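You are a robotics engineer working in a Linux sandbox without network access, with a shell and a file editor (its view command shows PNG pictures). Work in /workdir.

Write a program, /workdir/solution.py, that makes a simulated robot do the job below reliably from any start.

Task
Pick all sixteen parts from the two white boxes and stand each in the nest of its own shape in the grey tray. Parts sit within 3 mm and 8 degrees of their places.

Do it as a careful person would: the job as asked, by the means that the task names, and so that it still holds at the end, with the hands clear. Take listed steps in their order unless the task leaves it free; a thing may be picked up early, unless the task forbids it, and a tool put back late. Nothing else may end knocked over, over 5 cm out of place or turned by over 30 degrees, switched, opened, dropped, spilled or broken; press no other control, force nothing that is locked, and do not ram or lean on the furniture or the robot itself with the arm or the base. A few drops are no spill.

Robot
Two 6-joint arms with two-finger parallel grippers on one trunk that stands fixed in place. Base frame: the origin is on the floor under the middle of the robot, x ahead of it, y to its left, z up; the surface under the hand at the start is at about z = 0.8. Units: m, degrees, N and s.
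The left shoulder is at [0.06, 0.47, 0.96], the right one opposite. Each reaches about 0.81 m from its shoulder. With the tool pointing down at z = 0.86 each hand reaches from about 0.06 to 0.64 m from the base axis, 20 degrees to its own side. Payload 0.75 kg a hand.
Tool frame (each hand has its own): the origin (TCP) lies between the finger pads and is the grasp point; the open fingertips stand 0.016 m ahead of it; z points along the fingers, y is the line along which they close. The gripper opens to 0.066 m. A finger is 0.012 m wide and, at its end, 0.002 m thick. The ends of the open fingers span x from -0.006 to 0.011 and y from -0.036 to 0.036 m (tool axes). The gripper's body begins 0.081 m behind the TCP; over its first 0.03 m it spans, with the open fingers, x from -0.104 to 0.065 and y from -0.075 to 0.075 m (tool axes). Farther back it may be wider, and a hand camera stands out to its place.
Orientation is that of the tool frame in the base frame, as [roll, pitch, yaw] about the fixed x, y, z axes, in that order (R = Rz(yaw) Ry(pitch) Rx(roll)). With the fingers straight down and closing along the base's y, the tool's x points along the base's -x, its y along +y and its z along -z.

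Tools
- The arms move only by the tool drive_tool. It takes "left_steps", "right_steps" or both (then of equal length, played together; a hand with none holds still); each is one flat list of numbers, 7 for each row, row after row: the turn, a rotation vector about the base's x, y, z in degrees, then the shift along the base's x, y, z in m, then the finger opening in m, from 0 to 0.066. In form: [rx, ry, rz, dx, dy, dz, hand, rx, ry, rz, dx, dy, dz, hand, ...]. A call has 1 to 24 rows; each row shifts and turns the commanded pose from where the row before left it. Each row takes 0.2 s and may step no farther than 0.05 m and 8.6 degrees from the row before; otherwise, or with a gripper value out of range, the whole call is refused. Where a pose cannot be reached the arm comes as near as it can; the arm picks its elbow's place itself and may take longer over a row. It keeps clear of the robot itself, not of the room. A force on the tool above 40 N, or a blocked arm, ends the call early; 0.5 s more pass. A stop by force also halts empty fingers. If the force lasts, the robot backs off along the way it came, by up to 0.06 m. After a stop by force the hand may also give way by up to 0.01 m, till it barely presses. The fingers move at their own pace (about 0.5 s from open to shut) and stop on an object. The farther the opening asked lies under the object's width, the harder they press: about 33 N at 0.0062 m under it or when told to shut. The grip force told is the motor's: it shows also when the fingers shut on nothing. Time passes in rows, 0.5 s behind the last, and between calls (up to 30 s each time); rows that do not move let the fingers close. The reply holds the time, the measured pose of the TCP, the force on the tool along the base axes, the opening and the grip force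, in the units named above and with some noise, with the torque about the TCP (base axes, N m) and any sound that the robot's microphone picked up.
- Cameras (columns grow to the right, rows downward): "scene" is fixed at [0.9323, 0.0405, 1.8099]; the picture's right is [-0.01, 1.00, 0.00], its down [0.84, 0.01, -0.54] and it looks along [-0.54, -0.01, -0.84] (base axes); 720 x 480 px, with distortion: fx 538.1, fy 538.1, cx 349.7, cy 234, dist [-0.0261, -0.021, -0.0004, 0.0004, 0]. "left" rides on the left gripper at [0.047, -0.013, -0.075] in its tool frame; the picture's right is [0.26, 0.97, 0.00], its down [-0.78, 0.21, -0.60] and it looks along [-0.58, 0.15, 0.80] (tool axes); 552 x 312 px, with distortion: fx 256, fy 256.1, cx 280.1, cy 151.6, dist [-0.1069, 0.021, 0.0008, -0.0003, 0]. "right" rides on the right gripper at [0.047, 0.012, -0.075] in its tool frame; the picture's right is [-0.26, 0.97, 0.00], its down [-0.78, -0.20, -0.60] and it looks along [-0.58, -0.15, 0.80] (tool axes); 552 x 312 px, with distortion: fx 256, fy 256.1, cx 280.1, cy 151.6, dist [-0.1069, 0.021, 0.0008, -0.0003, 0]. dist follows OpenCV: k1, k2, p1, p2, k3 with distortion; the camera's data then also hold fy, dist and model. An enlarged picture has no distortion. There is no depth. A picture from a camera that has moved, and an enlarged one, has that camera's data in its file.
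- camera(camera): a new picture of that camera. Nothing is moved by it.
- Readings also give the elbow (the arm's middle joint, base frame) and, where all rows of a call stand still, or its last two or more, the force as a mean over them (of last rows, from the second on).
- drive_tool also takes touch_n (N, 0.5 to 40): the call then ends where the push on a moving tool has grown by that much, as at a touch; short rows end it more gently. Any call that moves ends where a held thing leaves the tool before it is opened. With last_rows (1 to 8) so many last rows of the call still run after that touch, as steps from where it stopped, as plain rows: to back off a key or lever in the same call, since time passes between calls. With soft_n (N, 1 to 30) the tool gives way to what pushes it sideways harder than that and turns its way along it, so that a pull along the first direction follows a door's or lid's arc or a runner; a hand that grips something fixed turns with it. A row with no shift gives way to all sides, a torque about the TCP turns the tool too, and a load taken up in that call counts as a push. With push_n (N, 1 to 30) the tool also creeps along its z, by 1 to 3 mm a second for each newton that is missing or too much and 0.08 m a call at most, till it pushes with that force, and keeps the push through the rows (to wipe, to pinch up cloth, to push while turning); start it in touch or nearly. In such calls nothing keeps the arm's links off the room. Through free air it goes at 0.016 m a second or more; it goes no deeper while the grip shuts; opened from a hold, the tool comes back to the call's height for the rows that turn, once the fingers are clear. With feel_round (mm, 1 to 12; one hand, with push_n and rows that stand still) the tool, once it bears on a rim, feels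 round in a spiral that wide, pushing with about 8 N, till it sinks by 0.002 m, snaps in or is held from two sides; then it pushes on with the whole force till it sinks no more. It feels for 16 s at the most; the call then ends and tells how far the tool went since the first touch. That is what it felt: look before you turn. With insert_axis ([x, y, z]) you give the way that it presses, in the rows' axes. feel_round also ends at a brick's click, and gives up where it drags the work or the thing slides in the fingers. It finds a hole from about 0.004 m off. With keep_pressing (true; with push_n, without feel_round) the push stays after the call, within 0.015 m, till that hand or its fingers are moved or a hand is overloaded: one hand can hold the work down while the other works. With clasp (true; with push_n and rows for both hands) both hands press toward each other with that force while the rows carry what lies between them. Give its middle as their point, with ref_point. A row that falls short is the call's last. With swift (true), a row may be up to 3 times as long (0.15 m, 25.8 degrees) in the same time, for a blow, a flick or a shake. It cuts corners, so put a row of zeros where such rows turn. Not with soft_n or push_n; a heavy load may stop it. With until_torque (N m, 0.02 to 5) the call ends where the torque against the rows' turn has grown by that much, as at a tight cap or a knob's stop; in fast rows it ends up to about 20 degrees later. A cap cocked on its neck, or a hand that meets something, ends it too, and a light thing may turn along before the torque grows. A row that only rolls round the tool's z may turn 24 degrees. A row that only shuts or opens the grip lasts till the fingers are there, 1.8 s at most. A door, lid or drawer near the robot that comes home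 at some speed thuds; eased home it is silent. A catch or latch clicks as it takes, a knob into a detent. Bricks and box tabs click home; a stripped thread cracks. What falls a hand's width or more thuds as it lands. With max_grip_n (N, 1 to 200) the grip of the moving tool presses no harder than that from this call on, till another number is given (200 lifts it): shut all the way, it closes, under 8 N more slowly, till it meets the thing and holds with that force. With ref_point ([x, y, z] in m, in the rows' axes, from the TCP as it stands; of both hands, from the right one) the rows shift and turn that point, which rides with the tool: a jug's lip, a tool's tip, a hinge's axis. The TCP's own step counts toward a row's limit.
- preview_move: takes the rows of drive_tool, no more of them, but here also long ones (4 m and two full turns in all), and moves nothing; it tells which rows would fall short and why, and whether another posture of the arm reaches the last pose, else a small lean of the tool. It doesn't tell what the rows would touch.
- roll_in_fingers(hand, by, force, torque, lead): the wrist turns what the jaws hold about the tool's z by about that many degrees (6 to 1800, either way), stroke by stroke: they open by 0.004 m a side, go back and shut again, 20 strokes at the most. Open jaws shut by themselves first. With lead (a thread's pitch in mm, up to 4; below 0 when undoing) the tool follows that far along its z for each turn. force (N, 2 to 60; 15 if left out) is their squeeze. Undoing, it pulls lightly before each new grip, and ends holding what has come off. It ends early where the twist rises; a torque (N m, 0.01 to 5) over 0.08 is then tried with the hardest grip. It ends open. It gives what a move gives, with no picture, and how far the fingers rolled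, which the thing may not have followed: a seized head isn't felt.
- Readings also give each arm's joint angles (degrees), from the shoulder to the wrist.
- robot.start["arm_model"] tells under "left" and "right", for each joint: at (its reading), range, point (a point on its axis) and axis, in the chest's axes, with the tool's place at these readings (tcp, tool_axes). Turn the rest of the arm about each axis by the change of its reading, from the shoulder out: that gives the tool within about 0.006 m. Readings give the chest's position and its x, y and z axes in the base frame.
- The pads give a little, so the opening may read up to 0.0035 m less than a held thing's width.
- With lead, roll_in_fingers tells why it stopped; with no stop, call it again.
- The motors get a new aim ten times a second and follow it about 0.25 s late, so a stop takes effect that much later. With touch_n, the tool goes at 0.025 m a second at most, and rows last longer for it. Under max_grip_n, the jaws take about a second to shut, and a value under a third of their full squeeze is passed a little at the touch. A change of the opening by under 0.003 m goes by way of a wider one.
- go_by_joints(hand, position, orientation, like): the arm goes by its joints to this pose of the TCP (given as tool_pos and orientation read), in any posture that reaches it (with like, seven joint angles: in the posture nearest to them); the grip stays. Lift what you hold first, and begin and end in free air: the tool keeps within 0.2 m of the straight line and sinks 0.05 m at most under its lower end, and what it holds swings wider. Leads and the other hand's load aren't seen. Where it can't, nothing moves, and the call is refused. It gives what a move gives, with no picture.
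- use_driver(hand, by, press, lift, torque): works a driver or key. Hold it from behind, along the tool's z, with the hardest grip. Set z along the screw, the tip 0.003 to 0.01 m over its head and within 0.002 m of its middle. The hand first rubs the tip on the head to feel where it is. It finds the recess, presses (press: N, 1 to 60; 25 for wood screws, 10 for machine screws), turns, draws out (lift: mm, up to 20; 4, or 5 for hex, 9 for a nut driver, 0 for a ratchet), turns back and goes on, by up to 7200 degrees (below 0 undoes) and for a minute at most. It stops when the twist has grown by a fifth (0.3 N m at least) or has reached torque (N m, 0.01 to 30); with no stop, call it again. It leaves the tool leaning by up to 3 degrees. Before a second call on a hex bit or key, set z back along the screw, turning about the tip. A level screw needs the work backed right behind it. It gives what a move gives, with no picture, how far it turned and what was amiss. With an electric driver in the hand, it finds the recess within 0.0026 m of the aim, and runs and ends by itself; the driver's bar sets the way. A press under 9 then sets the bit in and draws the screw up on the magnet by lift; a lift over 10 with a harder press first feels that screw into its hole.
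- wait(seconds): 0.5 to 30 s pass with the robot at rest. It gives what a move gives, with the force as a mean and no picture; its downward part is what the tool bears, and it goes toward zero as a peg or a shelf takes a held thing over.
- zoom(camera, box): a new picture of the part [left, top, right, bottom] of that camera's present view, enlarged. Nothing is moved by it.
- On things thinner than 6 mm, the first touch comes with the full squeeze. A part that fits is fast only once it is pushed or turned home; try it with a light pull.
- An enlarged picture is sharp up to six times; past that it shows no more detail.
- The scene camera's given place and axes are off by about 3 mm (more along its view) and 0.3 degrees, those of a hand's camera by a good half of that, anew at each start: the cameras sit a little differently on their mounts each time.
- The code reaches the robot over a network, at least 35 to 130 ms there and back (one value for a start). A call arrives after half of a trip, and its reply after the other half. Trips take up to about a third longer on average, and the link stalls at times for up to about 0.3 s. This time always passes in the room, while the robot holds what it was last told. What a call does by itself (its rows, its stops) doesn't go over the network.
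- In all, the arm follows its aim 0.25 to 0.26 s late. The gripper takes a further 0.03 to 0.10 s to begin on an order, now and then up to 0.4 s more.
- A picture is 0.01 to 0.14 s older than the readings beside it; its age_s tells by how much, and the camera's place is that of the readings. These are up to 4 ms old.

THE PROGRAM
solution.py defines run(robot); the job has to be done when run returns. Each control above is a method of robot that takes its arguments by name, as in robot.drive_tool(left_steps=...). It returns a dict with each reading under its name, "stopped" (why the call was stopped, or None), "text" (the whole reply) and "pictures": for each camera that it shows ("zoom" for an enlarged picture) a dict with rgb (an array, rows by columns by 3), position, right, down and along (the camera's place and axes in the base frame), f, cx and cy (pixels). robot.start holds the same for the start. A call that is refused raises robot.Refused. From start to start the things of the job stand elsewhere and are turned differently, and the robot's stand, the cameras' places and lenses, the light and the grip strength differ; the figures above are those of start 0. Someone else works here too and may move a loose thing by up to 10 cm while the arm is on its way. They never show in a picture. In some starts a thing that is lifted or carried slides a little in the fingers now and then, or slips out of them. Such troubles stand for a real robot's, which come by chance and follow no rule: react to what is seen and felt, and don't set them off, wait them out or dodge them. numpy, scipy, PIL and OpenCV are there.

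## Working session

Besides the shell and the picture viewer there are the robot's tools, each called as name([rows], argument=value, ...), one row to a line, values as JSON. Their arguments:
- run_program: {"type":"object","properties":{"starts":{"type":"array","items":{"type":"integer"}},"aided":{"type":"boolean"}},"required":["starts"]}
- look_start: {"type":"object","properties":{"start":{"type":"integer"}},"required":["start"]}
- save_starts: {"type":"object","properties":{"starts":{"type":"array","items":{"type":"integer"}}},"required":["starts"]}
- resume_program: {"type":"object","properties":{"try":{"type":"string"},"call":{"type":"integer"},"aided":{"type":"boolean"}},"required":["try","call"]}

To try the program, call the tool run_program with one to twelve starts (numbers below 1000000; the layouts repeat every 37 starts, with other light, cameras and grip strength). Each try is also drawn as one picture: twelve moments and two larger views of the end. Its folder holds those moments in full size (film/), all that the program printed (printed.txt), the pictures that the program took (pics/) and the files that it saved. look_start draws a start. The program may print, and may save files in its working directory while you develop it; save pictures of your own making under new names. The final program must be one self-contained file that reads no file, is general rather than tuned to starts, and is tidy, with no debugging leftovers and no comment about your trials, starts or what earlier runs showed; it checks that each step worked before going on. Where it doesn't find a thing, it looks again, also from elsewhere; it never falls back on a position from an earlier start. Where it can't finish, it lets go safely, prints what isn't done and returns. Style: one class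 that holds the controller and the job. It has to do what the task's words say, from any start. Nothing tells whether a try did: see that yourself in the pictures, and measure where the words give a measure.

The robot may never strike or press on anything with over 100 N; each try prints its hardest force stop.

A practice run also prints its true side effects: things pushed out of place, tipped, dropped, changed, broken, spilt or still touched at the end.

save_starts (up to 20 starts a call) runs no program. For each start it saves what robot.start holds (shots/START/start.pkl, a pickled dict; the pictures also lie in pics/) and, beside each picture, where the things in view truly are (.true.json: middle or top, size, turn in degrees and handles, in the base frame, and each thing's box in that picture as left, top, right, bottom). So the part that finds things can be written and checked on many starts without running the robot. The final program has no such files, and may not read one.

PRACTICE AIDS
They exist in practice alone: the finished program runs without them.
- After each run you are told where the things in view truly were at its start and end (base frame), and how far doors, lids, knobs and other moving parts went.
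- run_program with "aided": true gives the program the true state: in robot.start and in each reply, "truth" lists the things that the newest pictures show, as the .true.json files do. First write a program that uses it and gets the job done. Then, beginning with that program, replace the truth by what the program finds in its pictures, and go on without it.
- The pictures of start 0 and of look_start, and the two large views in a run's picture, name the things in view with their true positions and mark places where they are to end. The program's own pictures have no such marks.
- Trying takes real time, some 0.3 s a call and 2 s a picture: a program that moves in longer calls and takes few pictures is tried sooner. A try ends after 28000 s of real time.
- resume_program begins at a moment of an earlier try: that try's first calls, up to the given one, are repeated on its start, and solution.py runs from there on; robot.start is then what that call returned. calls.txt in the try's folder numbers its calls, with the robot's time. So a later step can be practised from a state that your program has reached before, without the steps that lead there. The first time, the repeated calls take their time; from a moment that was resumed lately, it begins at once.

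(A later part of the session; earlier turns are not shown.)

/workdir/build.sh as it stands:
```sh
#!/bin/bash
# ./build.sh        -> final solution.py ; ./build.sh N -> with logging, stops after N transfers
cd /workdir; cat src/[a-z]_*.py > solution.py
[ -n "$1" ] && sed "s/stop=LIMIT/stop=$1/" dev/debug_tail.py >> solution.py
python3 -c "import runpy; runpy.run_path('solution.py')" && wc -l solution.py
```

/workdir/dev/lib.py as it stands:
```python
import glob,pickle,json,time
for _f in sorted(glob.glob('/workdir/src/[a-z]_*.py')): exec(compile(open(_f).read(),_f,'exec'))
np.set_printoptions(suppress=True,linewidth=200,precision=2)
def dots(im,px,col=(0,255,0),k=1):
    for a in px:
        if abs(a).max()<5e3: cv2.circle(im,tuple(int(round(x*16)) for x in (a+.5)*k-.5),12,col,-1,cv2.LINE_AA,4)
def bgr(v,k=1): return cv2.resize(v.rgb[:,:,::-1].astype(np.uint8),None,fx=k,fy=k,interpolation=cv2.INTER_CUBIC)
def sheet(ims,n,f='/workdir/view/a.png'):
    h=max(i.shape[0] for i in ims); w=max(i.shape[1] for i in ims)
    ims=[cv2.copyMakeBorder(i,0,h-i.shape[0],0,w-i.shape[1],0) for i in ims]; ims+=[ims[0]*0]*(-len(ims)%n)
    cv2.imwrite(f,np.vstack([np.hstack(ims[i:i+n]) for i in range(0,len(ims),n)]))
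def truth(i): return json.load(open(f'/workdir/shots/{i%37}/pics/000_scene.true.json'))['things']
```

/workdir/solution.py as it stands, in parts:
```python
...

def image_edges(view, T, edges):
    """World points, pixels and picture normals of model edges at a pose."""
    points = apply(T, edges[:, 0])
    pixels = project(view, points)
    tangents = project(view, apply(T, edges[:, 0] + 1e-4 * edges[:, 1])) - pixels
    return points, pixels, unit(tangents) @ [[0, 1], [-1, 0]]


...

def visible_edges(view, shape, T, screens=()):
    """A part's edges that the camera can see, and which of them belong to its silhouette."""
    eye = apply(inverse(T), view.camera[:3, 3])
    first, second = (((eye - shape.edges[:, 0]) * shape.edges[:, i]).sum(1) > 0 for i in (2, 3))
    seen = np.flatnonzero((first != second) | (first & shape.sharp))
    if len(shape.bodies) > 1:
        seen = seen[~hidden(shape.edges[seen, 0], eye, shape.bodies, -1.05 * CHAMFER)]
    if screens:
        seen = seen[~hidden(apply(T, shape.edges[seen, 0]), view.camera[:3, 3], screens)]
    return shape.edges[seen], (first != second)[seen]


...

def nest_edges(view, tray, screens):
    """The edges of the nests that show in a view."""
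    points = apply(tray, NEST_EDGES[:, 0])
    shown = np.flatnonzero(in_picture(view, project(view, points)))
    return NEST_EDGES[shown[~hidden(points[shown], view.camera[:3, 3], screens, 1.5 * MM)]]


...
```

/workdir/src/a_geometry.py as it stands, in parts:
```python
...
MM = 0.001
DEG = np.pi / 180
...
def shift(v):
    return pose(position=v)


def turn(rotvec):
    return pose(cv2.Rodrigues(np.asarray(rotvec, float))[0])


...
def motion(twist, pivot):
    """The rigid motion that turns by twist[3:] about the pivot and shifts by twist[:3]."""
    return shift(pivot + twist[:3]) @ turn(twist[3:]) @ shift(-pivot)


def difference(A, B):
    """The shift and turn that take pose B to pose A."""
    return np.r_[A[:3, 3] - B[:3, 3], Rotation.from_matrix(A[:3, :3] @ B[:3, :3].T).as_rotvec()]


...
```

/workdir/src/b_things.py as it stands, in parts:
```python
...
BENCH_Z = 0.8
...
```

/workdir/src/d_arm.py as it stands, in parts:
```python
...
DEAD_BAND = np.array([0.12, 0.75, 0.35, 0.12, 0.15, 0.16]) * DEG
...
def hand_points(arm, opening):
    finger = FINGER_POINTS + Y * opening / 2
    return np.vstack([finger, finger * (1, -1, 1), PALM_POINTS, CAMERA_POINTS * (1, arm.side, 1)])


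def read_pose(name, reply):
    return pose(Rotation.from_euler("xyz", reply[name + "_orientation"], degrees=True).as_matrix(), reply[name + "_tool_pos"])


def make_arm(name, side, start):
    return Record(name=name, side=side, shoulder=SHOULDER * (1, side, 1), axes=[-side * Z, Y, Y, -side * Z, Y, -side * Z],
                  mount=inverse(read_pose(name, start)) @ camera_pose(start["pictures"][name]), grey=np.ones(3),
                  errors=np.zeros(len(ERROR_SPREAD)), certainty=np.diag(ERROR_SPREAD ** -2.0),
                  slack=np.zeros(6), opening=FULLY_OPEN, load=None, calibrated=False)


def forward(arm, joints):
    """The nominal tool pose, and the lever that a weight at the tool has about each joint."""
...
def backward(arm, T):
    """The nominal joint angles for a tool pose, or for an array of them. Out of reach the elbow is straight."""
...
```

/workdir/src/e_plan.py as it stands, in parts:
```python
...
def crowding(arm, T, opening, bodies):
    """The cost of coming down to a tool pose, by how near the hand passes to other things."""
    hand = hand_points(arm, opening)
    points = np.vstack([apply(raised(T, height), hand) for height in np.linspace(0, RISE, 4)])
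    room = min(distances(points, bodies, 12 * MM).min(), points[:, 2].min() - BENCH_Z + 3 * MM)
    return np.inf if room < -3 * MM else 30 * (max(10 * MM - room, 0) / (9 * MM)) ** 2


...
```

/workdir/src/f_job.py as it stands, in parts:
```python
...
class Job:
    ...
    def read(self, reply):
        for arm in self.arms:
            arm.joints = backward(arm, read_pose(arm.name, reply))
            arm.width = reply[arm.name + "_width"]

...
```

```bash
cd /workdir && python3 - <<'E'
s=open('src/e_plan.py').read()
s=s.replace('''    """The cost of coming down to a tool pose, by how near the hand passes to other things."""
    hand = hand_points(arm, opening)
''','''    """The cost of coming down to a tool pose, by how near the hand, but for its very tips, passes to other things."""
    hand = np.minimum(hand_points(arm, opening), (1, 1, 12 * MM))
''').replace("points[:, 2].min() - BENCH_Z + 3 * MM)","points[:, 2].min() - BENCH_Z)")
open('src/e_plan.py','w').write(s)
E
./build.sh 5; (sleep 60; ps aux --sort=-%cpu | head -5 > /tmp/ps.txt) > /dev/null 2>&1 &
```

```text
1447 solution.py
```

run_program(starts=[7,9], aided=true)

```text
start 7: the program ran to its end; ended at 259 s after 165 calls; force stops 0; side effects: none; picture: runs/012_start7/film.png
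truly, at the start (base frame, m): grey nest tray middle [0.468, -0.058, 0.811], turned -92.0 degrees; hex spacer middle [0.541, -0.401, 0.822], turned 28.0 degrees; hex spacer middle [0.393, 0.433, 0.818], turned -57.0 degrees; hex spacer middle [0.324, 0.274, 0.818], turned 27.0 degrees; round billet middle [0.456, 0.337, 0.823], turned -167.0 degrees; round billet middle [0.559, 0.434, 0.819], turned 103.0 degrees; guide pin middle [0.346, 0.179, 0.821], turned -84.0 degrees; guide pin middle [0.342, 0.083, 0.821], turned 21.0 degrees; square block middle [0.627, -0.284, 0.82], turned -1.0 degrees; square block middle [0.332, -0.489, 0.82], turned -96.0 degrees; corner stop middle [0.518, 0.336, 0.822], turned 39.0 degrees; corner stop middle [0.395, -0.419, 0.822], turned 176.0 degrees; clamp wedge middle [0.516, 0.275, 0.822], turned 90.0 degrees; clamp wedge middle [0.397, -0.299, 0.822], turned 23.0 degrees; feed cam middle [0.331, -0.178, 0.818], turned -106.0 degrees; feed cam middle [0.33, -0.323, 0.818], turned 25.0 degrees
truly, at the end (base frame, m): grey nest tray middle [0.468, -0.058, 0.811], turned -92.0 degrees; hex spacer middle [0.541, -0.401, 0.822], turned 28.0 degrees; hex spacer middle [0.393, 0.433, 0.818], turned -57.0 degrees; hex spacer middle [0.324, 0.274, 0.818], turned 27.0 degrees; round billet middle [0.456, 0.337, 0.823], turned -167.0 degrees; round billet middle [0.416, 0.084, 0.827], turned 65.0 degrees; guide pin middle [0.346, 0.179, 0.821], turned -84.0 degrees; guide pin middle [0.342, 0.083, 0.821], turned 21.0 degrees; square block middle [0.627, -0.284, 0.82], turned -1.0 degrees; square block middle [0.463, -0.17, 0.828], turned -92.0 degrees; corner stop middle [0.518, 0.336, 0.822], turned 39.0 degrees; corner stop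 middle [0.395, -0.419, 0.822], turned 176.0 degrees; clamp wedge middle [0.414, 0.027, 0.826], turned 88.0 degrees; clamp wedge middle [0.397, -0.299, 0.822], turned 23.0 degrees; feed cam middle [0.52, -0.176, 0.826], turned 180.0 degrees; feed cam middle [0.33, -0.323, 0.818], turned 25.0 degrees

start 9: the program ran to its end; ended at 318 s after 200 calls; force stops 0; side effects: none; picture: runs/012_start9/film.png
truly, at the start (base frame, m): grey nest tray middle [0.476, 0.054, 0.811], turned 94.0 degrees; hex spacer middle [0.376, -0.438, 0.818], turned 71.0 degrees; hex spacer middle [0.44, 0.435, 0.822], turned -179.0 degrees; hex spacer middle [0.507, 0.339, 0.822], turned -177.0 degrees; round billet middle [0.34, 0.447, 0.819], turned 98.0 degrees; round billet middle [0.329, 0.233, 0.819], turned -11.0 degrees; guide pin middle [0.324, 0.395, 0.821], turned -125.0 degrees; guide pin middle [0.326, 0.323, 0.821], turned -145.0 degrees; square block middle [0.466, -0.163, 0.824], turned 137.0 degrees; square block middle [0.66, -0.142, 0.82], turned -175.0 degrees; corner stop middle [0.46, 0.55, 0.818], turned 67.0 degrees; corner stop middle [0.523, -0.181, 0.822], turned -87.0 degrees; clamp wedge middle [0.334, -0.02, 0.818], turned -126.0 degrees; clamp wedge middle [0.335, -0.294, 0.818], turned -28.0 degrees; feed cam middle [0.522, -0.23, 0.822], turned 134.0 degrees; feed cam middle [0.474, -0.422, 0.818], turned 92.0 degrees
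truly, at the end (base frame, m): grey nest tray middle [0.476, 0.054, 0.811], turned 94.0 degrees; hex spacer middle [0.376, -0.438, 0.818], turned 71.0 degrees; hex spacer middle [0.422, 0.056, 0.832], turned -155.0 degrees; hex spacer middle [0.507, 0.339, 0.822], turned -177.0 degrees; round billet middle [0.34, 0.447, 0.819], turned 98.0 degrees; round billet middle [0.329, 0.233, 0.819], turned -11.0 degrees; guide pin middle [0.324, 0.395, 0.821], turned -125.0 degrees; guide pin middle [0.526, 0.143, 0.829], turned -157.0 degrees; square block middle [0.466, -0.163, 0.824], turned 137.0 degrees; square block middle [0.66, -0.142, 0.82], turned -175.0 degrees; corner stop middle [0.519, 0.201, 0.826], turned 94.0 degrees; corner stop middle [0.523, -0.181, 0.822], turned -87.0 degrees; clamp wedge middle [0.334, -0.02, 0.818], turned -126.0 degrees; clamp wedge middle [0.335, -0.294, 0.818], turned -28.0 degrees; feed cam middle [0.522, -0.23, 0.822], turned 134.0 degrees; feed cam middle [0.423, -0.061, 0.826], turned 95.0 degrees
Looking again, because the tray is not where it was seen.
Looking again, because the hex spacer is not where it was seen.
Looking again, because the hex spacer is not seen standing in its nest.
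```

```bash
cd /workdir; cut -c1-150 /tmp/ps.txt; cat runs/012_start7/log.txt
```

```text
USER       PID %CPU %MEM    VSZ   RSS TTY      STAT START   TIME COMMAND
root         1  0.3  0.3  64868 13008 ?        S<Ll 13:15   0:14 /process_api --firecracker-init --addr 0.0.0.0:2024 --max-ws-buffer-size 32768 --bloc
root       676  0.2  0.0      0     0 ?        I    13:15   0:09 [kdamond.0]
root      1532  0.0  0.0      0     0 ?        I    13:44   0:00 [kworker/1:0-events_power_efficient]
[1 4s c0]   travel [-0.7  0.8  6.1 -0.7 -0.4 -0. ]
[2 7s c0]   travel [-2.  -0.9  6.9  0.6 -0.7 -0.1]
[16 7s c28] SURVEY tray [466.  -58.2] filled 0 feed  324,-177 t0 s95; clamp 514,276 t0 s94; corne 395,-418 t0 s93; pushe 494,-538 t0 s92; corne 516,333 t0 s92; clamp 394,-300 t0 s91; round 557,435 t0 s91; hex s 539,-401 t0 s91; feed  329,-328 t0 s91; hex s 321,275 t0 s90; hex s 391,433 t0 s88; squar 625,-285 t0 s87; squar 330,-489 t0 s85; round 454,338 t0 s83; guide 343,179 t0 s78; guide 340,83 t0 s73 MISSING []
[17 42s c28]   travel [ -2.1   1.7 -11.7   1.2   1.1   0. ]
[18 42s c29] calib left [ 0.7  0.5 -0.3  1.7 -0.6 -2. ] 353 0.92
[19 45s c29]   travel [-0.9  0.4 -7.2  0.3  2.  -0. ]
[20 45s c29] calib left [ 0.1  0.6  0.  -0.4  0.1 -0. ] 278 0.89
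[21 50s c29]   travel [  1.1   2.2 -16.4   1.4   1.8  -0.2]
[22 50s c29] calib left [-1.   1.9 -0.8 -0.2 -0.1 -0. ] 319 0.89
[24 56s c29]   travel [-0.6 -1.2  6.9  3.5  0.9 -0.7]
[25 56s c29] calib left [ 0.4  0.9 -0.7  0.1  0.1 -0. ] 366 0.91
[26 61s c29]   travel [ -0.2   0.5 -19.6   1.9   0.8   0.3]
[27 61s c30] calib left [ 0.2  0.2 -0.7  0.2  0.2 -0. ] 210 0.90
[28 66s c30]   travel [-0.2 -5.4 20.9 -2.1 -0.4  0.5]
[29 70s c30]   travel [  2.2  -0.1 -10.   -0.4   0.6   0.1]
[30 70s c30] calib right [ 2.3  1.3 -0.5 -1.6  0.7 -2.1] 263 0.93
[31 74s c30]   travel [-1.  -1.2 -9.9 -1.1  0.5  0.4]
[32 74s c30] calib right [-0.3 -2.7  1.3 -0.1  0.4 -0.1] 231 0.91
[33 78s c30]   travel [-2.3  0.  -6.8 -1.7  0.8 -0.5]
[34 78s c30] calib right [-0.2  0.2 -0.2  0.1  0.1  0.1] 301 0.92
[36 85s c30]   travel [ 1.9 -0.9 -1.1 -1.3  2.9 -1. ]
[37 85s c31] calib right [-0.3 -0.2 -0.4 -0.1 -0.1  0. ] 280 0.91
[38 89s c31]   travel [ -0.4  -0.2 -12.3  -0.7   1.7   0.6]
[39 89s c31] calib right [ 0.7  0.8  0.  -0.   0.3  0.2] 281 0.92
[39 89s c31] MOVE left round billet [556.6 435. ] nest 5 w 30 cost 0.00 0.00 lean [0, 0] q5 [-6, 0]
[40 95s c31]   travel [ 1.8  2.5 13.5 -2.  -0.3  0.7]
[41 98s c31]   travel [-3.2  3.6 -8.  -0.1  1.7  0.2]
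[42 98s c31]   part [0.78] [-1.7  0.5 -0.   0.   0.  -0. ]
[43 100s c31]   steer [ 0.2 -0.  -7.4  0.3  0.8 -0.5]
[44 100s c31]   part [0.76] [ 0.6 -0.1  0.   0.   0.   0. ]
[45 102s c31]   steer [ -2.9  -0.2 -10.2   0.2   1.3  -0.1]
[46 104s c31]   steer [ -3.1  -1.6 -11.1  -0.1   1.2   0.1]
[47 105s c31]   steer [-0.8  0.4 -2.3 -0.2  0.1 -0. ]
[49 109s c31]   steer [ 0.5  0.2 -3.8  0.   0.4  0. ]
[50 109s c31]   load [0.8] [ 0.3  0.2  0.5 -0.1 -0.1  0. ] w 28.90
[51 112s c31]   travel [ 1.9  3.3  3.4 -0.5 -0.4  0.3]
[52 112s c31]   load [0.79] [-0.1 -0.   0.2  0.1  0.2 -0. ] w 28.90
[52 112s c31]   tray 89 0.92 [-0.5  0.1  0.1 -0. ] miss [ 2.6  2.8 43.  -0.4 -0.1 -0. ]
[53 114s c31]   steer [-0.2 -0.5  1.5  0.2 -0.3 -0.1]
[54 114s c32]   load [0.72] [ 0.1 -0.   0.2 -0.   0.3 -0. ] w 28.90
[54 114s c32]   tray 111 0.89 [-0.6 -0.1  0.1 -0. ] miss [ 0.5 -0.1  5.2  0.4 -0.1  0. ]
[55 116s c32]   PRESS [ 0.1 -0.1 -9.2  0.4 -0.1 -0. ] F [0.4, -0.6, 0.9]
[56 118s c32]   PRESS [ -0.3   0.1 -13.5   0.4  -0.1  -0. ] F [-0.4, 1.9, 9.1]
[58 121s c32]   steer [ 0.4 -0.4 -1.7  0.3  0.3  0.1]
[59 121s c32]   tray 184 0.89 [0.4 0.1 0.  0. ] 
[59 121s c32]   seated 5 round billet True [0.81] [ 0.3  0.1 -0.7]
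[59 121s c32] MOVE right feed cam [ 324.1 -176.8] nest 11 w 25 cost 0.00 0.01 lean [0, 0] q5 [-26, 35]
[60 126s c32]   travel [-0.4 -3.3 18.3 -0.  -2.3 -0.3]
[61 130s c32]   travel [ 0.4 -4.7 -5.6 -0.7  0.7 -0.5]
[62 130s c32]   part [0.95] [ 0.9  1.  -0.   0.   0.   0.3]
[63 131s c32]   steer [-0.9 -0.2 -3.8 -0.7  0.6 -0. ]
[64 131s c32]   part [0.96] [ 0.2  0.6  0.1 -0.   0.  -0.4]
[65 133s c32]   steer [-2.3 -1.6 -5.5 -0.5  0.4  0. ]
[66 135s c32]   steer [-1.9 -1.5 -3.8 -0.4  0.3  0.3]
[67 136s c32]   steer [ 0.3  0.7 -0.9 -0.2  0.   0.1]
[69 139s c32]   steer [ 1.5  0.7 -0.5  0.  -0.1 -0.3]
[70 139s c32]   load [0.91] [ 0.4 -0.1  0.2 -0.   0.  -0.2] w 23.80
[71 143s c32]   travel [ 0.4  1.5 -4.7 -1.5  0.2  0.1]
[72 143s c32]   load [0.85] [ 0.1  0.2 -0.1 -0.3  0.5  1.9] w 23.80
[72 143s c32]   tray 66 0.89 [-0.4  0.1 -0.1  0.1] miss [ 0.4  0.7 35.4 -1.2  0.7 -1.9]
[73 145s c32]   steer [ 1.2  0.3 -0.7 -0.1  0.2 -0.2]
[74 145s c32]   load [0.86] [ 0.1 -0.2  0.   0.1  0.2 -1.7] w 23.80
[74 145s c32]   tray 55 0.82 [ 0.4  0.1  0.1 -0.1] miss [ 0.6 -0.1  3.2 -0.3  0.4  1.5]
[75 147s c32]   PRESS [ -0.6  -0.3 -14.4  -0.5   0.8   1.6] F [-2.5, -2.0, 11.0]
[76 149s c32]   PRESS [  0.5   0.1 -14.8  -0.4   0.6   1.5] F [-4.6, -2.8, 14.7]
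[78 154s c32]   steer [ -1.6  -1.1 -16.3  -1.2   1.2  -0.1]
[79 154s c32]   tray 63 0.87 [-0.4 -0.2 -0.2 -0. ] 
[79 154s c32]   seated 11 feed cam True [0.87] [ 1.7  0.2 -5.2]
[79 154s c33] MOVE right square block [ 329.5 -489.5] nest 6 w 26 cost 0.00 0.02 lean [0, 0] q5 [2, 39]
[80 157s c33]   travel [ 0.2  2.3 12.7  0.9 -1.2  0.1]
[81 157s c33]   part [0.92] [ 0.8  0.8  0.1 -0.  -0.  -0. ]
[82 159s c33]   steer [-0.3 -0.6  5.7  0.3 -0.9  0.1]
[83 159s c33]   part [0.93] [ 0.1  0.1  0.3 -0.  -0.  -0. ]
[84 161s c33]   steer [-1.7 -1.  -1.4  0.   0.4 -0. ]
[86 164s c33]   steer [ 0.3  0.4  1.3 -0.  -0.2 -0.3]
[87 164s c33]   load [0.96] [-0.1 -1.1 -0.1  0.2  0.1  0.1] w 25.20
[88 168s c33]   travel [ 1.5 -1.4 -7.7 -1.   0.2 -0.1]
[89 168s c33]   load [0.91] [ 0.1  0.1 -0.2 -0.1  0.4  0.2] w 25.20
[89 168s c33]   tray 70 0.88 [-0.3 -0.1 -0.1 -0. ] miss [ 1.4 -1.9 32.7 -0.9  0.6 -0.3]
[90 170s c33]   steer [-0.5  0.8 -5.1 -0.7  0.9 -0. ]
[91 170s c33]   load [0.88] [ 0.4  0.  -0.2  0.   0.9  0. ] w 25.20
[91 170s c33]   tray 54 0.83 [-0.3  0.7 -0.  -0.1] miss [-1.4 -0.4 -0.9 -0.7  1.8  0. ]
[92 171s c33]   steer [ -0.5  -0.9 -11.1  -0.2   0.4  -0.1]
[93 171s c33]   load [0.85] [-1.   0.1  0.7 -0.4 -2.3 -0. ] w 25.20
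[93 171s c33]   tray 64 0.85 [ 0.4 -0.  -0.2 -0.1] miss [ 0.7 -0.8 -7.6  0.1 -1.9 -0. ]
[94 173s c33]   steer [-3.8 -1.1 -3.7 -0.3  0.5  0.2]
[95 173s c33]   load [0.88] [ 0.3 -0.1 -0.4 -0.   0.1  0.4] w 25.20
[95 173s c33]   tray 59 0.84 [ 0.1  0.1 -0.1 -0. ] miss [-4.7 -1.6  0.7 -0.3  0.6 -0.2]
[96 174s c33]   steer [-2.  -0.9 -1.5 -0.2  0.5 -0.2]
[97 174s c33]   load [0.92] [-0.  -0.  -0.2 -0.  -0.1  0.2] w 25.20
[97 174s c33]   tray 55 0.85 [-0.3 -0.3 -0.1  0. ] miss [-2.  -0.6  2.8 -0.2  0.4 -0.4]
[98 175s c33]   steer [ 1.2  0.6  2.   0.  -0.2  0.1]
[99 175s c33]   load [0.9] [ 0.1  0.   0.1  0.1  0.5 -0.6] w 25.20
[99 175s c33]   tray 62 0.87 [-0.3 -0.2 -0.  -0. ] miss [ 1.4  0.8  5.9 -0.   0.2  0.8]
[100 176s c33]   steer [ 1.9  0.  -0.1 -0.2 -0.3  0.2]
[101 176s c34]   load [0.92] [ 0.   0.  -0.1 -0.   0.   0.2] w 25.20
[101 176s c34]   tray 65 0.84 [ 0.5  0.3 -0.   0. ] miss [ 1.5 -0.4  4.  -0.1 -0.3 -0. ]
[102 177s c34]   steer [-0.4 -0.2 -0.4 -0.2 -0.2  0.2]
[103 177s c34]   load [0.91] [ 0.   0.  -0.1 -0.1 -0.   0. ] w 25.20
[103 177s c34]   tray 57 0.82 [ 0.1 -0.1 -0.2 -0. ] miss [-0.3 -0.2  3.8 -0.1 -0.2  0.2]
[104 180s c34]   PRESS [-0.6 -0.2 -7.2 -0.1 -0.1  0.2] F [1.3, 0.5, 1.4]
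[105 181s c34]   PRESS [ -0.5  -0.3 -12.7  -0.1  -0.2   0.2] F [0.0, -0.4, 3.8]
[107 184s c34]   steer [ 1.3  1.7  0.9 -0.2  0.2 -0.1]
[108 184s c34]   tray 80 0.89 [-0.1  0.4 -0.   0.1] 
[108 184s c34]   seated 6 square block True [0.75] [ 0.2 -0.8 -0. ]
[108 184s c34] MOVE left clamp wedge [513.8 275.6] nest 4 w 26 cost 0.13 1.21 lean [0, 0] q5 [-66, -41]
[109 188s c34]   travel [ 2.7  2.5 14.1  1.3 -1.7  0. ]
[110 192s c34]   travel [-1.4  2.5 -5.8 -1.   1.4  0.3]
[111 192s c34]   part [0.95] [-0.4  0.2 -0.2  0.   0.   0.1]
[112 194s c34]   steer [-1.9 -1.4 -3.3  0.1  0.8 -0.5]
[113 194s c34]   part [0.95] [ 0.6 -0.6 -0.1  0.  -0.   0.4]
[114 196s c34]   steer [-1.6  0.  -4.5  0.3  0.3 -0.2]
[115 198s c34]   steer [-1.2 -0.6 -3.   0.2  0.4  0.1]
[116 198s c34]   steer [-0.5 -0.5 -2.6  0.1  0.2 -0. ]
[118 202s c34]   steer [-0.   0.6 -2.2  0.1  0.3  0.1]
[119 202s c34]   load [0.93] [-0.1 -0.5  0.3 -0.1  0.1  0.7] w 25.20
[120 205s c34]   travel [ 0.7  1.1 -1.8  0.7 -0.3  0.1]
[121 205s c34]   load [0.89] [0.1 0.  0.1 0.1 0.4 0.1] w 25.20
[121 205s c34]   tray 239 0.87 [ 0.2  0.   0.  -0.1] miss [ 0.7  1.7 38.1  1.1 -0.2  0.2]
[122 206s c34]   steer [ 0.5  0.3  1.1  0.2 -0.   0.1]
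[123 206s c34]   load [0.94] [ 0.2 -0.1 -0.2  0.2 -0.  -0.1] w 25.20
[123 206s c34]   tray 251 0.86 [-0.7 -0.2 -0.2 -0. ] miss [1.  0.8 5.5 0.2 0.1 0.3]
[124 208s c34]   steer [ 0.2  1.7 -4.1  0.3  0.3  0. ]
[125 208s c34]   load [0.87] [-0.1  0.1  0.1 -0.2 -0.1  0.1] w 25.20
[125 208s c34]   tray 234 0.84 [ 0.4 -0.   0.1 -0. ] miss [-0.2  1.8 -0.3  0.2  0.1 -0. ]
[126 209s c34]   steer [-1.   0.1 -0.6  0.1  0.1 -0. ]
[127 209s c35]   load [0.86] [ 0.1 -0.1 -0.2  0.2 -0.  -0.1] w 25.20
[127 209s c35]   tray 246 0.85 [-0.1  0.4 -0.1  0. ] miss [-1.1 -0.1  3.6  0.1  0.2  0.1]
[128 210s c35]   steer [-1.   0.  -3.5  0.   0.   0.1]
[129 210s c35]   load [0.85] [ 0.7 -0.6 -0.5  0.5  1.3  0. ] w 25.20
[129 210s c35]   tray 235 0.85 [-0.1 -0.2  0.1  0. ] miss [-1.6  1.3  1.   1.3  0.5  0. ]
[130 211s c35]   steer [-2.1  0.9 -3.9  0.7  0.2  0. ]
[131 211s c35]   load [0.87] [-0.4  0.5  0.4 -0.3 -0.2 -0.1] w 25.20
[131 211s c35]   tray 229 0.85 [ 0.2 -0.4  0.2 -0. ] miss [-1.9  1.2 -0.4  0.5  0.   0.1]
[132 212s c35]   steer [-0.7  0.5  0.4 -0.   0.1 -0.4]
[133 212s c35]   load [0.87] [-0.4  0.1  0.2 -0.2 -0.8  0.2] w 25.20
[133 212s c35]   tray 250 0.85 [-0.2  0.5  0.  -0. ] miss [-0.4 -0.6  4.3 -0.7 -0.1 -0.5]
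[134 214s c35]   PRESS [ 0.2 -0.5 -6.5 -1.4 -0.1 -0.7] F [1.1, -1.3, 1.3]
[135 216s c35]   PRESS [  0.6  -1.5 -11.3  -1.7  -0.2  -0.6] F [0.0, -0.3, 2.1]
[137 219s c35]   steer [ 2.4 -1.6  3.7  0.1  0.1 -0. ]
[138 219s c35]   tray 317 0.87 [ 0.2  0.1 -0.2  0.1] 
[138 219s c35]   seated 4 clamp wedge True [0.89] [ 0.4 -1.2 -0.4]
[138 219s c35] MOVE right pusher head [ 493.8 -537.6] nest 3 w 16 cost 0.35 1.35 lean [0, 0] q5 [84, -36]
[139 224s c35]   travel [ 3.9 -3.6 20.6  1.7 -2.2 -0.4]
[140 228s c35]   travel [-2.2  0.1 -3.7 -0.4  1.6  0.3]
[141 228s c35]   part [0.93] [-0.2  0.5 -0.1  0.   0.1 -0.6]
[142 230s c35]   steer [ 0.1  0.6 -3.1 -0.1  0.3 -0.4]
[143 230s c35]   part [0.82] [-0.  -0.2 -0.2  0.  -0.   0.1]
[144 232s c35]   steer [-0.3 -0.3 -4.5 -0.1  0.5  0.1]
[145 233s c35]   steer [-1.9 -0.6 -5.   0.   0.7 -0.2]
[146 234s c35]   steer [-0.8  0.3 -0.5  0.2  0.2 -0.4]
[148 238s c35]   steer [ 0.1 -0.5 -1.8 -0.3 -0.1 -0.2]
[149 238s c35]   load [0.92] [-0.3 -0.9  0.2  0.2  0.   2.7] w 16.00
[151 246s c35]   travel [ 3.7 -2.4 -4.6 -1.1  2.5 -0.6]
[152 246s c36]   load [0.78] [ 1.8  1.3 -0.  -0.7  1.8 -1.9] w 16.00
[152 246s c36]   tray 72 0.91 [-0.2  0.4  0.   0. ] miss [ 0.3 -6.1 35.6 -2.9  3.2  1.3]
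[153 248s c36]   steer [ -1.   -1.7 -11.8  -0.9   0.8   0.1]
[154 248s c36]   load [0.81] [-2.6 -1.8  4.1  2.  -2.8 -0.1] w 16.00
[154 248s c36]   tray 71 0.86 [ 0.  -0.   0.   0.1] miss [  1.    1.3 -11.8   1.8  -1.3   0.1]
[155 249s c36]   steer [-0.3 -0.8  0.6 -0.1 -0.3  0.2]
[156 249s c36]   load [0.82] [ 0.5  0.1  0.1 -0.1  1.   0.4] w 16.00
[156 249s c36]   tray 66 0.88 [-0.3 -0.2  0.  -0. ] miss [ 0.1 -1.5  4.4 -1.1 -0.1 -0.2]
[157 250s c36]   steer [-0.1  0.1 -3.7 -0.6  0.1  0.3]
[158 250s c36]   load [0.8] [ 0.5 -0.  -0.1  0.1  1.3 -0.1] w 16.00
[158 250s c36]   tray 64 0.85 [ 0.1 -0.  -0.2 -0.1] miss [-0.2 -1.4  0.6 -1.9 -0.   0.5]
[159 252s c36]   steer [0.9 0.4 1.1 0.  0.1 0.1]
[160 252s c36]   load [0.86] [-0.2  0.1 -0.1 -0.1 -0.2  0.1] w 16.00
[160 252s c36]   tray 72 0.89 [0.6 0.3 0.1 0. ] miss [ 0.1  0.4  5.   0.2  0.3 -0. ]
[161 254s c36]   PRESS [ 0.6 -0.3 -6.3  0.9 -0.   0. ] F [1.3, 3.3, 1.5]
[162 255s c36]   PRESS [  0.4  -0.  -14.2   1.3  -0.3  -0.2] F [2.9, 4.3, 8.2]
[164 259s c36]   steer [ 1.5  3.4  4.2  0.7 -0.3 -0.3]
[165 259s c36]   tray 91 0.92 [-0.4  0.1 -0.1 -0. ] 
[165 259s c36]   seated 3 pusher head True [0.77] [0.1 0.2 0.7]
[165 259s c36] END
```

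```bash
cd /workdir
cat > dev/t16.py <<'E'
from lib import *
from scipy.optimize import least_squares
import sys
def series(run,name):
    st,calls=pickle.load(open(f'runs/{run}/out.pkl','rb')); arm=make_arm(name,1 if name=='left' else -1,st); C=read_pose(name,st); out=[]
    for i,(n,kw,r) in enumerate(calls):
        if n=='drive_tool' and name+'_steps' in kw:
            P=[C]
            for row in np.reshape(kw[name+'_steps'],(-1,7)): C=motion(np.r_[row[3:6],row[:3]*DEG],C[:3,3])@C; P.append(C)
            out.append(Record(i=i+1,P=np.array(P),q=backward(arm,read_pose(name,r)),F=np.array(r[name+'_ft_force']),M=np.array(r[name+'_wrist_torque']),load=row[6]==0,stop=r['stopped']))
    return arm,out
if __name__=='__main__':
  for run in sys.argv[1:]:
    for name in('left','right'):
        arm,o=series(run,name); Q=np.array([x.q for x in o]); L=np.array([forward(arm,q)[1] for q in Q])
        def res(x):
            D=abs(x[6:12]); R=[]; s=None
            for k,e in enumerate(o):
                c=backward(arm,shift(x[:3])@e.P@turn(x[3:6])); sag=x[12:18]*L[k]+x[18:24]
                s=(Q[k-1]-(x[12:18]*L[k-1]+x[18:24])) if k else c[0]
                for cc in c: s=np.clip(s,cc-D,cc+D)
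                R.append(e.q-s-sag)
            return np.array(R)/DEG
        x=least_squares(lambda x:np.r_[res(x).ravel(),x[18:24]*300,x[12:18]*5],np.r_[np.zeros(6),DEAD_BAND,np.zeros(12)],loss='soft_l1',f_scale=.2,diff_step=None,x_scale=.01).x
        R=res(x); Ez=np.array([difference(forward(arm,q)[0],forward(arm,q-r*DEG)[0])[:3] for q,r in zip(Q,R)])/MM
        print(run,name,len(o),'off',x[:3]/MM,x[3:6]/DEG,'D',abs(x[6:12])/DEG,'\n  sag',x[12:18]/DEG,x[18:]/DEG,'\n  mad',1.48*np.median(abs(R),0),1.48*np.median(abs(Ez),0)); print('  z',*Ez[:,2].round().astype(int))
E
python3 dev/t16.py 012_start7 012_start9
```

```text
012_start7 left 41 off [-1.33  0.6   8.27] [ 1.09 -0.59  0.05] D [0.18 0.85 0.46 0.08 0.23 0.15] 
  sag [ 0.    2.44  1.35 -0.16  1.84  0.  ] [-0.   -0.02  0.   -0.01  0.01  0.  ] 
  mad [0.06 0.17 0.26 0.1  0.31 0.13] [0.65 0.5  1.05]
  z 1 1 0 1 0 0 -3 1 1 0 0 1 0 1 -2 -1 -1 -1 2 0 -1 2 0 0 0 2 0 0 0 -1 1 0 2 -2 -1 1 -2 2 -1 0 2
012_start7 right 56 off [-0.18  0.24  6.88] [-0.91 -0.73  0.01] D [0.18 0.76 0.44 0.14 0.25 0.14] 
  sag [-0.    2.47  1.16  0.57  0.57  0.  ] [-0.02 -0.01  0.   -0.01  0.02  0.  ] 
  mad [0.07 0.21 0.28 0.14 0.24 0.19] [1.04 0.77 1.21]
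  z 2 2 1 2 1 0 -1 0 -1 -2 -2 1 0 1 0 0 -1 8 13 13 -2 0 -2 -3 0 1 0 1 1 0 -1 1 -1 -2 0 2 1 0 0 1 1 0 0 0 0 0 -1 0 -1 0 -4 -3 0 5 -1 1
012_start9 left 78 off [-20.86  17.37  -3.17] [ 1.29  8.76 -0.46] D [2.54 1.81 1.75 5.54 5.33 3.15] 
  sag [-0.   -1.5   3.34 -1.51  7.47  0.  ] [ 0.21 -0.03  0.01  0.01 -2.65  0.  ] 
  mad [0.19 1.39 1.22 0.37 1.26 0.66] [11.31  7.25 13.52]
  z 11 -8 -19 4 -10 -10 -2 10 -3 -2 -6 2 5 0 16 -9 0 0 1 -8 -2 -1 8 4 -11 -5 0 4 0 15 -11 7 22 30 26 28 17 19 -1 10 -21 -30 -11 -2 -2 -13 -19 -19 -20 -4 -3 -7 -32 -30 -40 -39 -32 -23 -31 -17 -12 -20 -16 -20 2 3 0 -6 -38 -25 -6 0 1 -4 -15 -7 -3 -13
012_start9 right 23 off [ 0.98 -0.33  9.39] [-0.9  -0.9   0.21] D [0.16 0.79 0.38 0.19 0.18 0.19] 
  sag [ 0.    2.27  1.75  1.5  -0.94  0.  ] [ 0.03 -0.01 -0.   -0.03  0.   -0.  ] 
  mad [0.07 0.28 0.27 0.17 0.2  0.1 ] [0.63 0.42 1.52]
  z 3 0 0 0 -1 -1 1 2 -2 -3 -1 -1 -1 0 -1 0 1 0 1 4 4 -2 1
```

```bash
cd /workdir && grep -E "REPLY|FAIL|MOVE|calib|SURVEY" runs/012_start9/log.txt | cut -c1-260; grep -B12 -m1 "FAIL" runs/012_start9/log.txt; python3 - <<'E'
import pickle
st,calls=pickle.load(open('/workdir/runs/012_start9/out.pkl','rb'))
import collections
c=collections.Counter()
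for i,(n,kw,r) in enumerate(calls):
    if n=='drive_tool':
        for l in r['text'].split('\n'):
            if not l.startswith(("left_", "right_", "chest", "time_s")): c[l[:200]]+=1
print(c); print(set(k for n,kw,r in calls for k in r))
E
```

```text
[16 7s c30] SURVEY tray [473.6  52. ] filled 0 feed  477,-425 t0 s95; clamp 333,-296 t0 s94; corne 458,545 t0 s94; clamp 331,-23 t0 s93; corne 518,-180 t0 s91; squar 463,-165 t0 s90; feed  523,-230 t0 s90; hex s 504,338 t0 s89; pushe 345,-104 t0 s89; hex s 374
[18 40s c30] calib left [ 7.4  2.7 -0.3  0.9  2.4  0.4] 284 0.88
[20 44s c30] calib left [-3.1 -3.8  0.7 -0.1  0.4 -0. ] 301 0.85
[22 48s c30] calib left [ 0.7 -1.8 -0.2  0.2  0.3 -0. ] 332 0.86
[25 55s c31] calib left [-4.1  4.8 -6.2  1.   1.1 -0.1] 296 0.87
[27 60s c31] calib left [ 0.9 -0.   0.3 -0.   0.  -0.3] 197 0.87
[30 68s c31] calib right [ 1.  -4.2 -0.5 -0.6  0.3  1.1] 321 0.94
[32 72s c31] calib right [-0.1 -0.9 -0.5 -0.2 -0.2  0.1] 167 0.93
[34 76s c32] calib right [ 2.3  0.5  0.8  0.   0.3 -0.1] 250 0.93
[37 83s c32] calib right [-0.6 -1.   0.4 -0.   0.   0. ] 353 0.92
[39 88s c32] calib right [ 0.8  0.8  0.5 -0.1  0.1 -0. ] 322 0.92
[39 88s c32] MOVE left corner stop [457.8 545.3] nest 0 w 30 cost 0.01 0.01 lean [0, 0] q5 [-33, 34]
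[63 119s c33] MOVE left hex spacer [436.9 433.5] nest 13 w 22 cost 0.00 0.10 lean [0, 0] q5 [7, 53]
[91 149s c35] FAIL see_tray the tray is not where it was seen [0.84]
[99 160s c35] FAIL see_part the hex spacer is not where it was seen []
[114 163s c87] SURVEY tray [473.7  51.9] filled 1 feed  477,-425 t0 s94; clamp 333,-296 t0 s94; clamp 331,-23 t0 s93; feed  523,-230 t0 s91; corne 518,-180 t0 s91; hex s 335,145 t0 s90; pushe 345,-103 t0 s89; hex s 504,338 t0 s89; squar 463,-165 t0 s89; hex s 
[114 163s c87] MOVE left hex spacer [335.1 145.1] nest 13 w 22 cost 0.00 0.10 lean [0, 0] q5 [-8, 53]
[136 224s c88] FAIL insert the hex spacer is not seen standing in its nest [0.43]
[151 228s c146] SURVEY tray [473.6  51.9] filled 1 feed  477,-425 t0 s95; clamp 333,-296 t0 s94; clamp 331,-23 t0 s93; corne 518,-180 t0 s90; feed  523,-230 t0 s90; squar 463,-165 t0 s89; hex s 504,338 t0 s89; hex s 374,-441 t0 s88; pushe 345,-104 t0 s88; squa
[151 228s c146] MOVE right feed cam [ 476.6 -424.7] nest 15 w 25 cost 0.35 0.03 lean [0, 0] q5 [-85, -45]
[172 287s c147] MOVE left guide pin [322.9 321.4] nest 1 w 18 cost 0.88 0.88 lean [15, 15] q5 [-2, -7]
[83 143s c34]   tray 95 0.76 [-1.   1.3 -0.6 -0.1] miss [-45.5  53.1 -11.    9.2   6.7   1.1]
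[84 144s c34]   steer [-32.   36.3  -0.4   5.6   3.6   1.2]
[85 144s c34]   load [0.85] [ 0.1 -0.9 -1.4 -0.1  0.  -0.1] w 21.80
[85 144s c34]   tray 135 0.83 [ 0.7 -0.8 -0.1 -0. ] miss [-36.1  40.9   5.7   5.7   3.6   1.3]
[86 146s c34]   steer [-35.2  38.8  -3.3   6.7   4.5   1.3]
[87 146s c34]   load [0.85] [ 0.1  0.  -0.1 -0.  -0.   0.1] w 21.80
[87 146s c35]   tray 117 0.82 [-0.3  0.4 -0.1 -0. ] miss [-38.6  43.7   1.7   6.6   4.5   1.2]
[88 147s c35]   steer [-28.7  33.3   7.7   3.7   2.8  -0.4]
[89 147s c35]   load [0.84] [-0.1 -0.2 -0.1 -0.   0.  -0.2] w 21.80
[89 147s c35]   tray 180 0.39 [-4.3  2.1 -0.1 -0. ] miss [-26.7  34.   12.2   3.8   2.8  -0.2]
[90 149s c35]   steer [-16.9  21.    1.1   0.8   0.6  -0.1]
[91 149s c35]   load [0.84] [ 0.1  0.1 -0.1 -0.   0.  -0. ] w 21.80
[91 149s c35] FAIL see_tray the tray is not where it was seen [0.84]
Counter({"left joints allow a turn about the tool's z of: [160.0, -180.0]": 19, "left joints allow a turn about the tool's z of: [170.0, -170.0]": 15, "left joints allow a turn about the tool's z of: [170.0, -180.0]": 9, "right joints allow a turn about the tool's z of: [250.0, -90.0]": 8, "left joints allow a turn about the tool's z of: [210.0, -140.0]": 8, "left joints allow a turn about the tool's z of: [180.0, -160.0]": 8, "right joints allow a turn about the tool's z of: [220.0, -130.0]": 7, "left joints allow a turn about the tool's z of: [140.0, -200.0]": 6, "right joints allow a turn about the tool's z of: [170.0, -170.0]": 5, "left joints allow a turn about the tool's z of: [270.0, -80.0]": 4, "left joints allow a turn about the tool's z of: [270.0, -70.0]": 3, "left joints allow a turn about the tool's z of: [100.0, -250.0]": 1, "left joints allow a turn about the tool's z of: [30.0, -310.0]": 1, "left joints allow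 a turn about the tool's z of: [260.0, -80.0]": 1, "right joints allow a turn about the tool's z of: [100.0, -250.0]": 1, "right joints allow a turn about the tool's z of: [30.0, -310.0]": 1, "right joints allow a turn about the tool's z of: [160.0, -180.0]": 1, "left joints allow a turn about the tool's z of: [140.0, -210.0]": 1, 'left hand out of reach, approached as far as the arm can: row 4 (row 4: joint 2, 5 at its end (1 is at the shoulder); short by 0.004 m and 2.0 degrees)': 1, 'left hand out of reach, approached as far as the arm can: row 3 (row 3: joint 2, 5 at its end (1 is at the shoulder); short by 0.005 m and 2.0 degrees)': 1, 'left hand out of reach, approached as far as the arm can: row 2 (row 2: joint 2, 5 at its end (1 is at the shoulder); short by 0.008 m and 2.0 degrees)': 1, 'left hand out of reach, approached as far as the arm can: row 2 (row 2: joint 2, 5 at its end (1 is at the shoulder); short by 0.007 m and 2.0 degrees)': 1, "left joints allow a turn about the tool's z of: [0.0, 0.0]": 1, "left joints allow a turn about the tool's z of: [280.0, -70.0]": 1})
{'3.09 times; it has an f, cx and cy of its own', 'time_s', 'right_orientation', '2.95 times; it has an f, cx and cy of its own', 'truth', 'right_gripper_force', '2.08 times; it has an f, cx and cy of its own', '2.50 times; it has an f, cx and cy of its own', 'right_wrist_torque', 'chest position', '2.73 times; it has an f, cx and cy of its own', 'left_orientation', 'left_elbow', 'left_ft_force', '2.40 times; it has an f, cx and cy of its own', '2.74 times; it has an f, cx and cy of its own', 'right_width', '3.19 times; it has an f, cx and cy of its own', '2.45 times; it has an f, cx and cy of its own', 'right_tool_pos', '2.98 times; it has an f, cx and cy of its own', 'chest axes', 'left_joint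 angles', 'left_mean force', 'text', 'left_gripper_force', '2.16 times; it has an f, cx and cy of its own', 'right_ft_force', '2.28 times; it has an f, cx and cy of its own', 'left_wrist_torque', "left joints allow a turn about the tool's z of", 'left_tool_pos', 'pictures', 'right_elbow', 'stopped', 'taken', 'left hand out of reach, approached as far as the arm can', "right joints allow a turn about the tool's z of", 'right_joint angles', 'left_width', 'right_mean force', '2.07 times; it has an f, cx and cy of its own'}
```

```bash
cd /workdir && awk -F'[[ ]' '$2>=71 && $2<=80' runs/012_start9/log.txt | grep -v load; python3 - <<'E'
import pickle,numpy as np
st,calls=pickle.load(open('/workdir/runs/012_start9/out.pkl','rb'))
for i in range(71,82):
    n,kw,r=calls[i]
    if n=='drive_tool': print(i+1,r['left_joint angles'],np.reshape(kw['left_steps'],(-1,7)).sum(0)[:6].round(3),[l for l in r['text'].split('\n') if 'reach' in l])
E
```

```text
[72 130s c33]   steer [-0.1  0.1 -2.6 -0.   0.2 -0.1]
[74 134s c34]   travel [ 0.2  1.1 -6.1  0.2  0.8  0. ]
[75 134s c34]   tray 205 0.78 [-3.1  0.7 -1.6 -0.1] miss [ 13.4 -12.4  33.5 -18.5 -13.8 -12. ]
[76 138s c34]   steer [-23.7  27.1  -5.   -0.4  -0.3  -0.3]
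[77 138s c34]   tray 148 0.43 [-1.6 -1.3 -0.6  0.1] miss [-17.5  24.9  -4.4  -3.9  -9.8   9.5]
[78 140s c34]   steer [-31.2  35.4   7.8  -5.3  -4.7   0.6]
[79 140s c34]   tray 162 0.68 [ 1.1  0.4 -1.3  0.1] miss [-28.6  31.   12.9  -5.5  -4.3  -0.7]
[80 142s c34]   steer [-33.3  37.2   5.6  -4.7  -3.8  -0.1]
72 [5.9, 11.3, 0.0, 108.2, -1.1, 58.1, 6.5] [ 0.098  0.057  0.141 -0.001  0.     0.055] []
74 [50.2, 44.9, 0.0, 51.1, -0.5, 81.3, -6.5] [ 2.580e-01  7.130e-01 -5.718e+01 -2.800e-02 -3.960e-01 -2.000e-03] []
76 [50.3, 66.0, 0.0, 19.1, 0.7, 114.5, 6.3] [18.334 14.364 13.137 -0.024  0.023 -0.04 ] []
78 [50.3, 65.7, 0.0, 17.3, 0.8, 119.2, -3.7] [  4.485   9.43  -10.024  -0.018   0.02   -0.   ] []
80 [50.2, 65.9, 0.0, 17.9, 1.0, 119.3, -3.1] [ 5.424  4.36   1.253 -0.01   0.014 -0.017] ['left hand out of reach, approached as far as the arm can: row 4 (row 4: joint 2, 5 at its end (1 is at the shoulder); short by 0.004 m and 2.0 degrees)']
82 [50.1, 67.1, 0.0, 21.3, 1.0, 120.5, -2.7] [ 4.906  3.446  0.621 -0.008  0.012 -0.014] ['left hand out of reach, approached as far as the arm can: row 3 (row 3: joint 2, 5 at its end (1 is at the shoulder); short by 0.005 m and 2.0 degrees)']
```

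```bash
cd /workdir && awk -F'[[ ]' '$2>=63 && $2<=77' runs/012_start9/log.txt | grep -E "load|part"; cat > dev/replay.py <<'E'
"""replay.py RUN call [call...] : replays a logged run with its own solution.py and draws what was fitted at these picture calls"""
import sys,pickle,runpy,glob,cv2,numpy as np,os
run=sys.argv[1]; want=[int(a) for a in sys.argv[2:]]; d=f'/workdir/runs/{run}'
st,calls=pickle.load(open(d+'/out.pkl','rb')); G={'__name__':'x'}; exec(compile(open(os.environ.get('SRC',d+'/solution.py')).read(),'solution.py','exec'),G)
D=G['_D']; ims={}
class R:
    start=st; Refused=KeyError; i=0
    def __getattr__(s,name):
        def f(**kw):
            if s.i>=max(want): raise SystemExit
            n,k,r=calls[s.i]; s.i+=1; assert n==name,(s.i,n,name); r=dict(r)
            r['pictures']={c:{**p,'rgb':cv2.imread(f'{d}/pics/{s.i:03d}_{c}.png')[:,:,::-1].copy()} for c,p in r['pictures'].items()}
            return r
        return f
def dots(im,px,col):
    for a in px:
        if abs(a).max()<5e3: cv2.circle(im,tuple(int(round(x*16)) for x in a),14,col,-1,cv2.LINE_AA,4)
def hook(kind,r,a,k):
    n=len(D.calls)
    if n not in want: return
    v=a[0]; im=ims.setdefault(n,(255*(v.rgb[:,:,::-1]/255.)**.8).astype(np.uint8).copy())
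    if kind=='match' and r and im.shape==v.rgb.shape: dots(im,G['image_edges'](v,r[0][1],G['visible_edges'](v,a[1],r[0][1],a[5] if len(a)>5 else ())[0])[1],(0,255,0))
    if kind=='tray' and r[0]: dots(im,G['image_edges'](v,a[1],G['nest_edges'](*a))[1],(0,0,255))
    cv2.putText(im,str(n),(3,im.shape[0]-5),0,.6,(255,0,255),2)
D.hook=hook; D.log=open('/tmp/replay.txt','w'); G['run'](R())
L=list(ims.values()); n=2 if len(L)<7 else 3
h=max(i.shape[0] for i in L); w=max(i.shape[1] for i in L); L=[cv2.copyMakeBorder(i,0,h-i.shape[0],0,w-i.shape[1],0) for i in L]; L+=[L[0]*0]*(-len(L)%n)
cv2.imwrite('/workdir/view/a.png',np.vstack([np.hstack(L[i:i+n]) for i in range(0,len(L),n)]))
E
ls runs/012_start9/pics | wc -l; ls runs/012_start9/pics | tail -3; time python3 dev/replay.py 012_start9 65 67 73 75 77 136; diff <(cut -d']' -f2- /tmp/replay.txt) <(cut -d']' -f2- runs/012_start9/log.txt) | head -5 | cut -c1-200
```

```text
[65 121s c33]   part [0.86] [7.9 5.6 0.2 0.  0.  0.6]
[67 123s c33]   part [0.85] [-1.  -0.3  0.5  0.   0.  -0.6]
[73 130s c34]   load [0.91] [ 0.3 -0.8 -0.3 -0.2  0.4 -0. ] w 21.80
[75 134s c34]   load [0.7] [ -9.4   1.8   3.4  -1.6 -23.3  12.4] w 21.80
[77 138s c34]   load [0.75] [ -4.   -0.9   2.9   0.2  -9.3 -10.7] w 21.80
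204
221_left.png
226_left.json
226_left.png
2a3,188
>  SURVEY tray [473.6  52. ] filled 0 feed  477,-425 t0 s95; clamp 333,-296 t0 s94; corne 458,545 t0 s94; clamp 331,-23 t0 s93; corne 518,-180 t0 s91; squar 463,-165 t0 s90; feed  523,-230 t0 s90; hex
>    travel [-1.3  3.8 -9.8  0.4  1.2  0.2]
>  calib left [ 7.4  2.7 -0.3  0.9  2.4  0.4] 284 0.88
>    travel [-1.  -1.  -0.7 -0.4  1.7 -0.3][ WARN:0@0.444] global loadsave.cpp:275 findDecoder imread_('/workdir/runs/012_start9/pics/003_scene.png'): can't open/read file: check file path/integrity
Traceback (most recent call last):
  File "/workdir/dev/replay.py", line 25, in <module>
    D.hook=hook; D.log=open('/tmp/replay.txt','w'); G['run'](R())
                                                    ~~~~~~~~^^^^^
  File "solution.py", line 1443, in run
    _D.job = Job(_Rec(robot)); _D.job.run()
                               ~~~~~~~~~~^^
  File "solution.py", line 1362, in run
    if self.work():
       ~~~~~~~~~^^
  File "solution.py", line 1404, in new
    try: r = old(*a, **k)
             ~~~^^^^^^^^^
  File "solution.py", line 1345, in work
    self.survey()
    ~~~~~~~~~~~^^
  File "solution.py", line 1404, in new
    try: r = old(*a, **k)
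             ~~~^^^^^^^^^
  File "solution.py", line 1151, in survey
    view = self.locate_tray()
  File "solution.py", line 1122, in locate_tray
    self.scene = make_view(self.robot.camera(camera="scene")["pictures"]["scene"], self.scene_camera)
                           ~~~~~~~~~~~~~~~~~^^^^^^^^^^^^^^^^
  File "solution.py", line 1390, in f
    r = getattr(s.r, name)(**kw)
  File "/workdir/dev/replay.py", line 12, in f
    r['pictures']={c:{**p,'rgb':cv2.imread(f'{d}/pics/{s.i:03d}_{c}.png')[:,:,::-1].copy()} for c,p in r['pictures'].items()}
                                ~~~~~~~~~~~~~~~~~~~~~~~~~~~~~~~~~~~~~~~~~^^^^^^^^^^
TypeError: 'NoneType' object is not subscriptable

real	0m0.689s
user	0m0.745s
sys	0m0.086s
```

```bash
cd /workdir && python3 - <<'E'
s=open('dev/replay.py').read()
s=s.replace("D=G['_D']; ims={}","D=G['_D']; ims={}; files=iter(sorted([f for f in glob.glob(d+'/pics/*.png') if not os.path.basename(f).startswith('000')],key=lambda f:int(os.path.basename(f).split('_')[0])))")
s=s.replace("cv2.imread(f'{d}/pics/{s.i:03d}_{c}.png')","cv2.imread(next(files))")
open('dev/replay.py','w').write(s)
import pickle
st,calls=pickle.load(open('/workdir/runs/012_start9/out.pkl','rb')); print(sum(len(r['pictures']) for _,_,r in calls))
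E
time python3 dev/replay.py 012_start9 65 67 73 75 77 136; diff <(cut -d']' -f2- /tmp/replay.txt) <(cut -d']' -f2- runs/012_start9/log.txt) | head -3 | cut -c1-200
```

```text
99
Looking again, because the tray is not where it was seen.
Looking again, because the hex spacer is not where it was seen.
Looking again, because the hex spacer is not seen standing in its nest.
126a127,188
>    travel [ 1.9 -4.9 18.9 -2.1  1.1 -0.5]
>    seated 0 corner stop True [0.96] [-1.6  1.7 -0.1]
real	1m38.585s
user	1m37.286s
sys	0m1.020s
```

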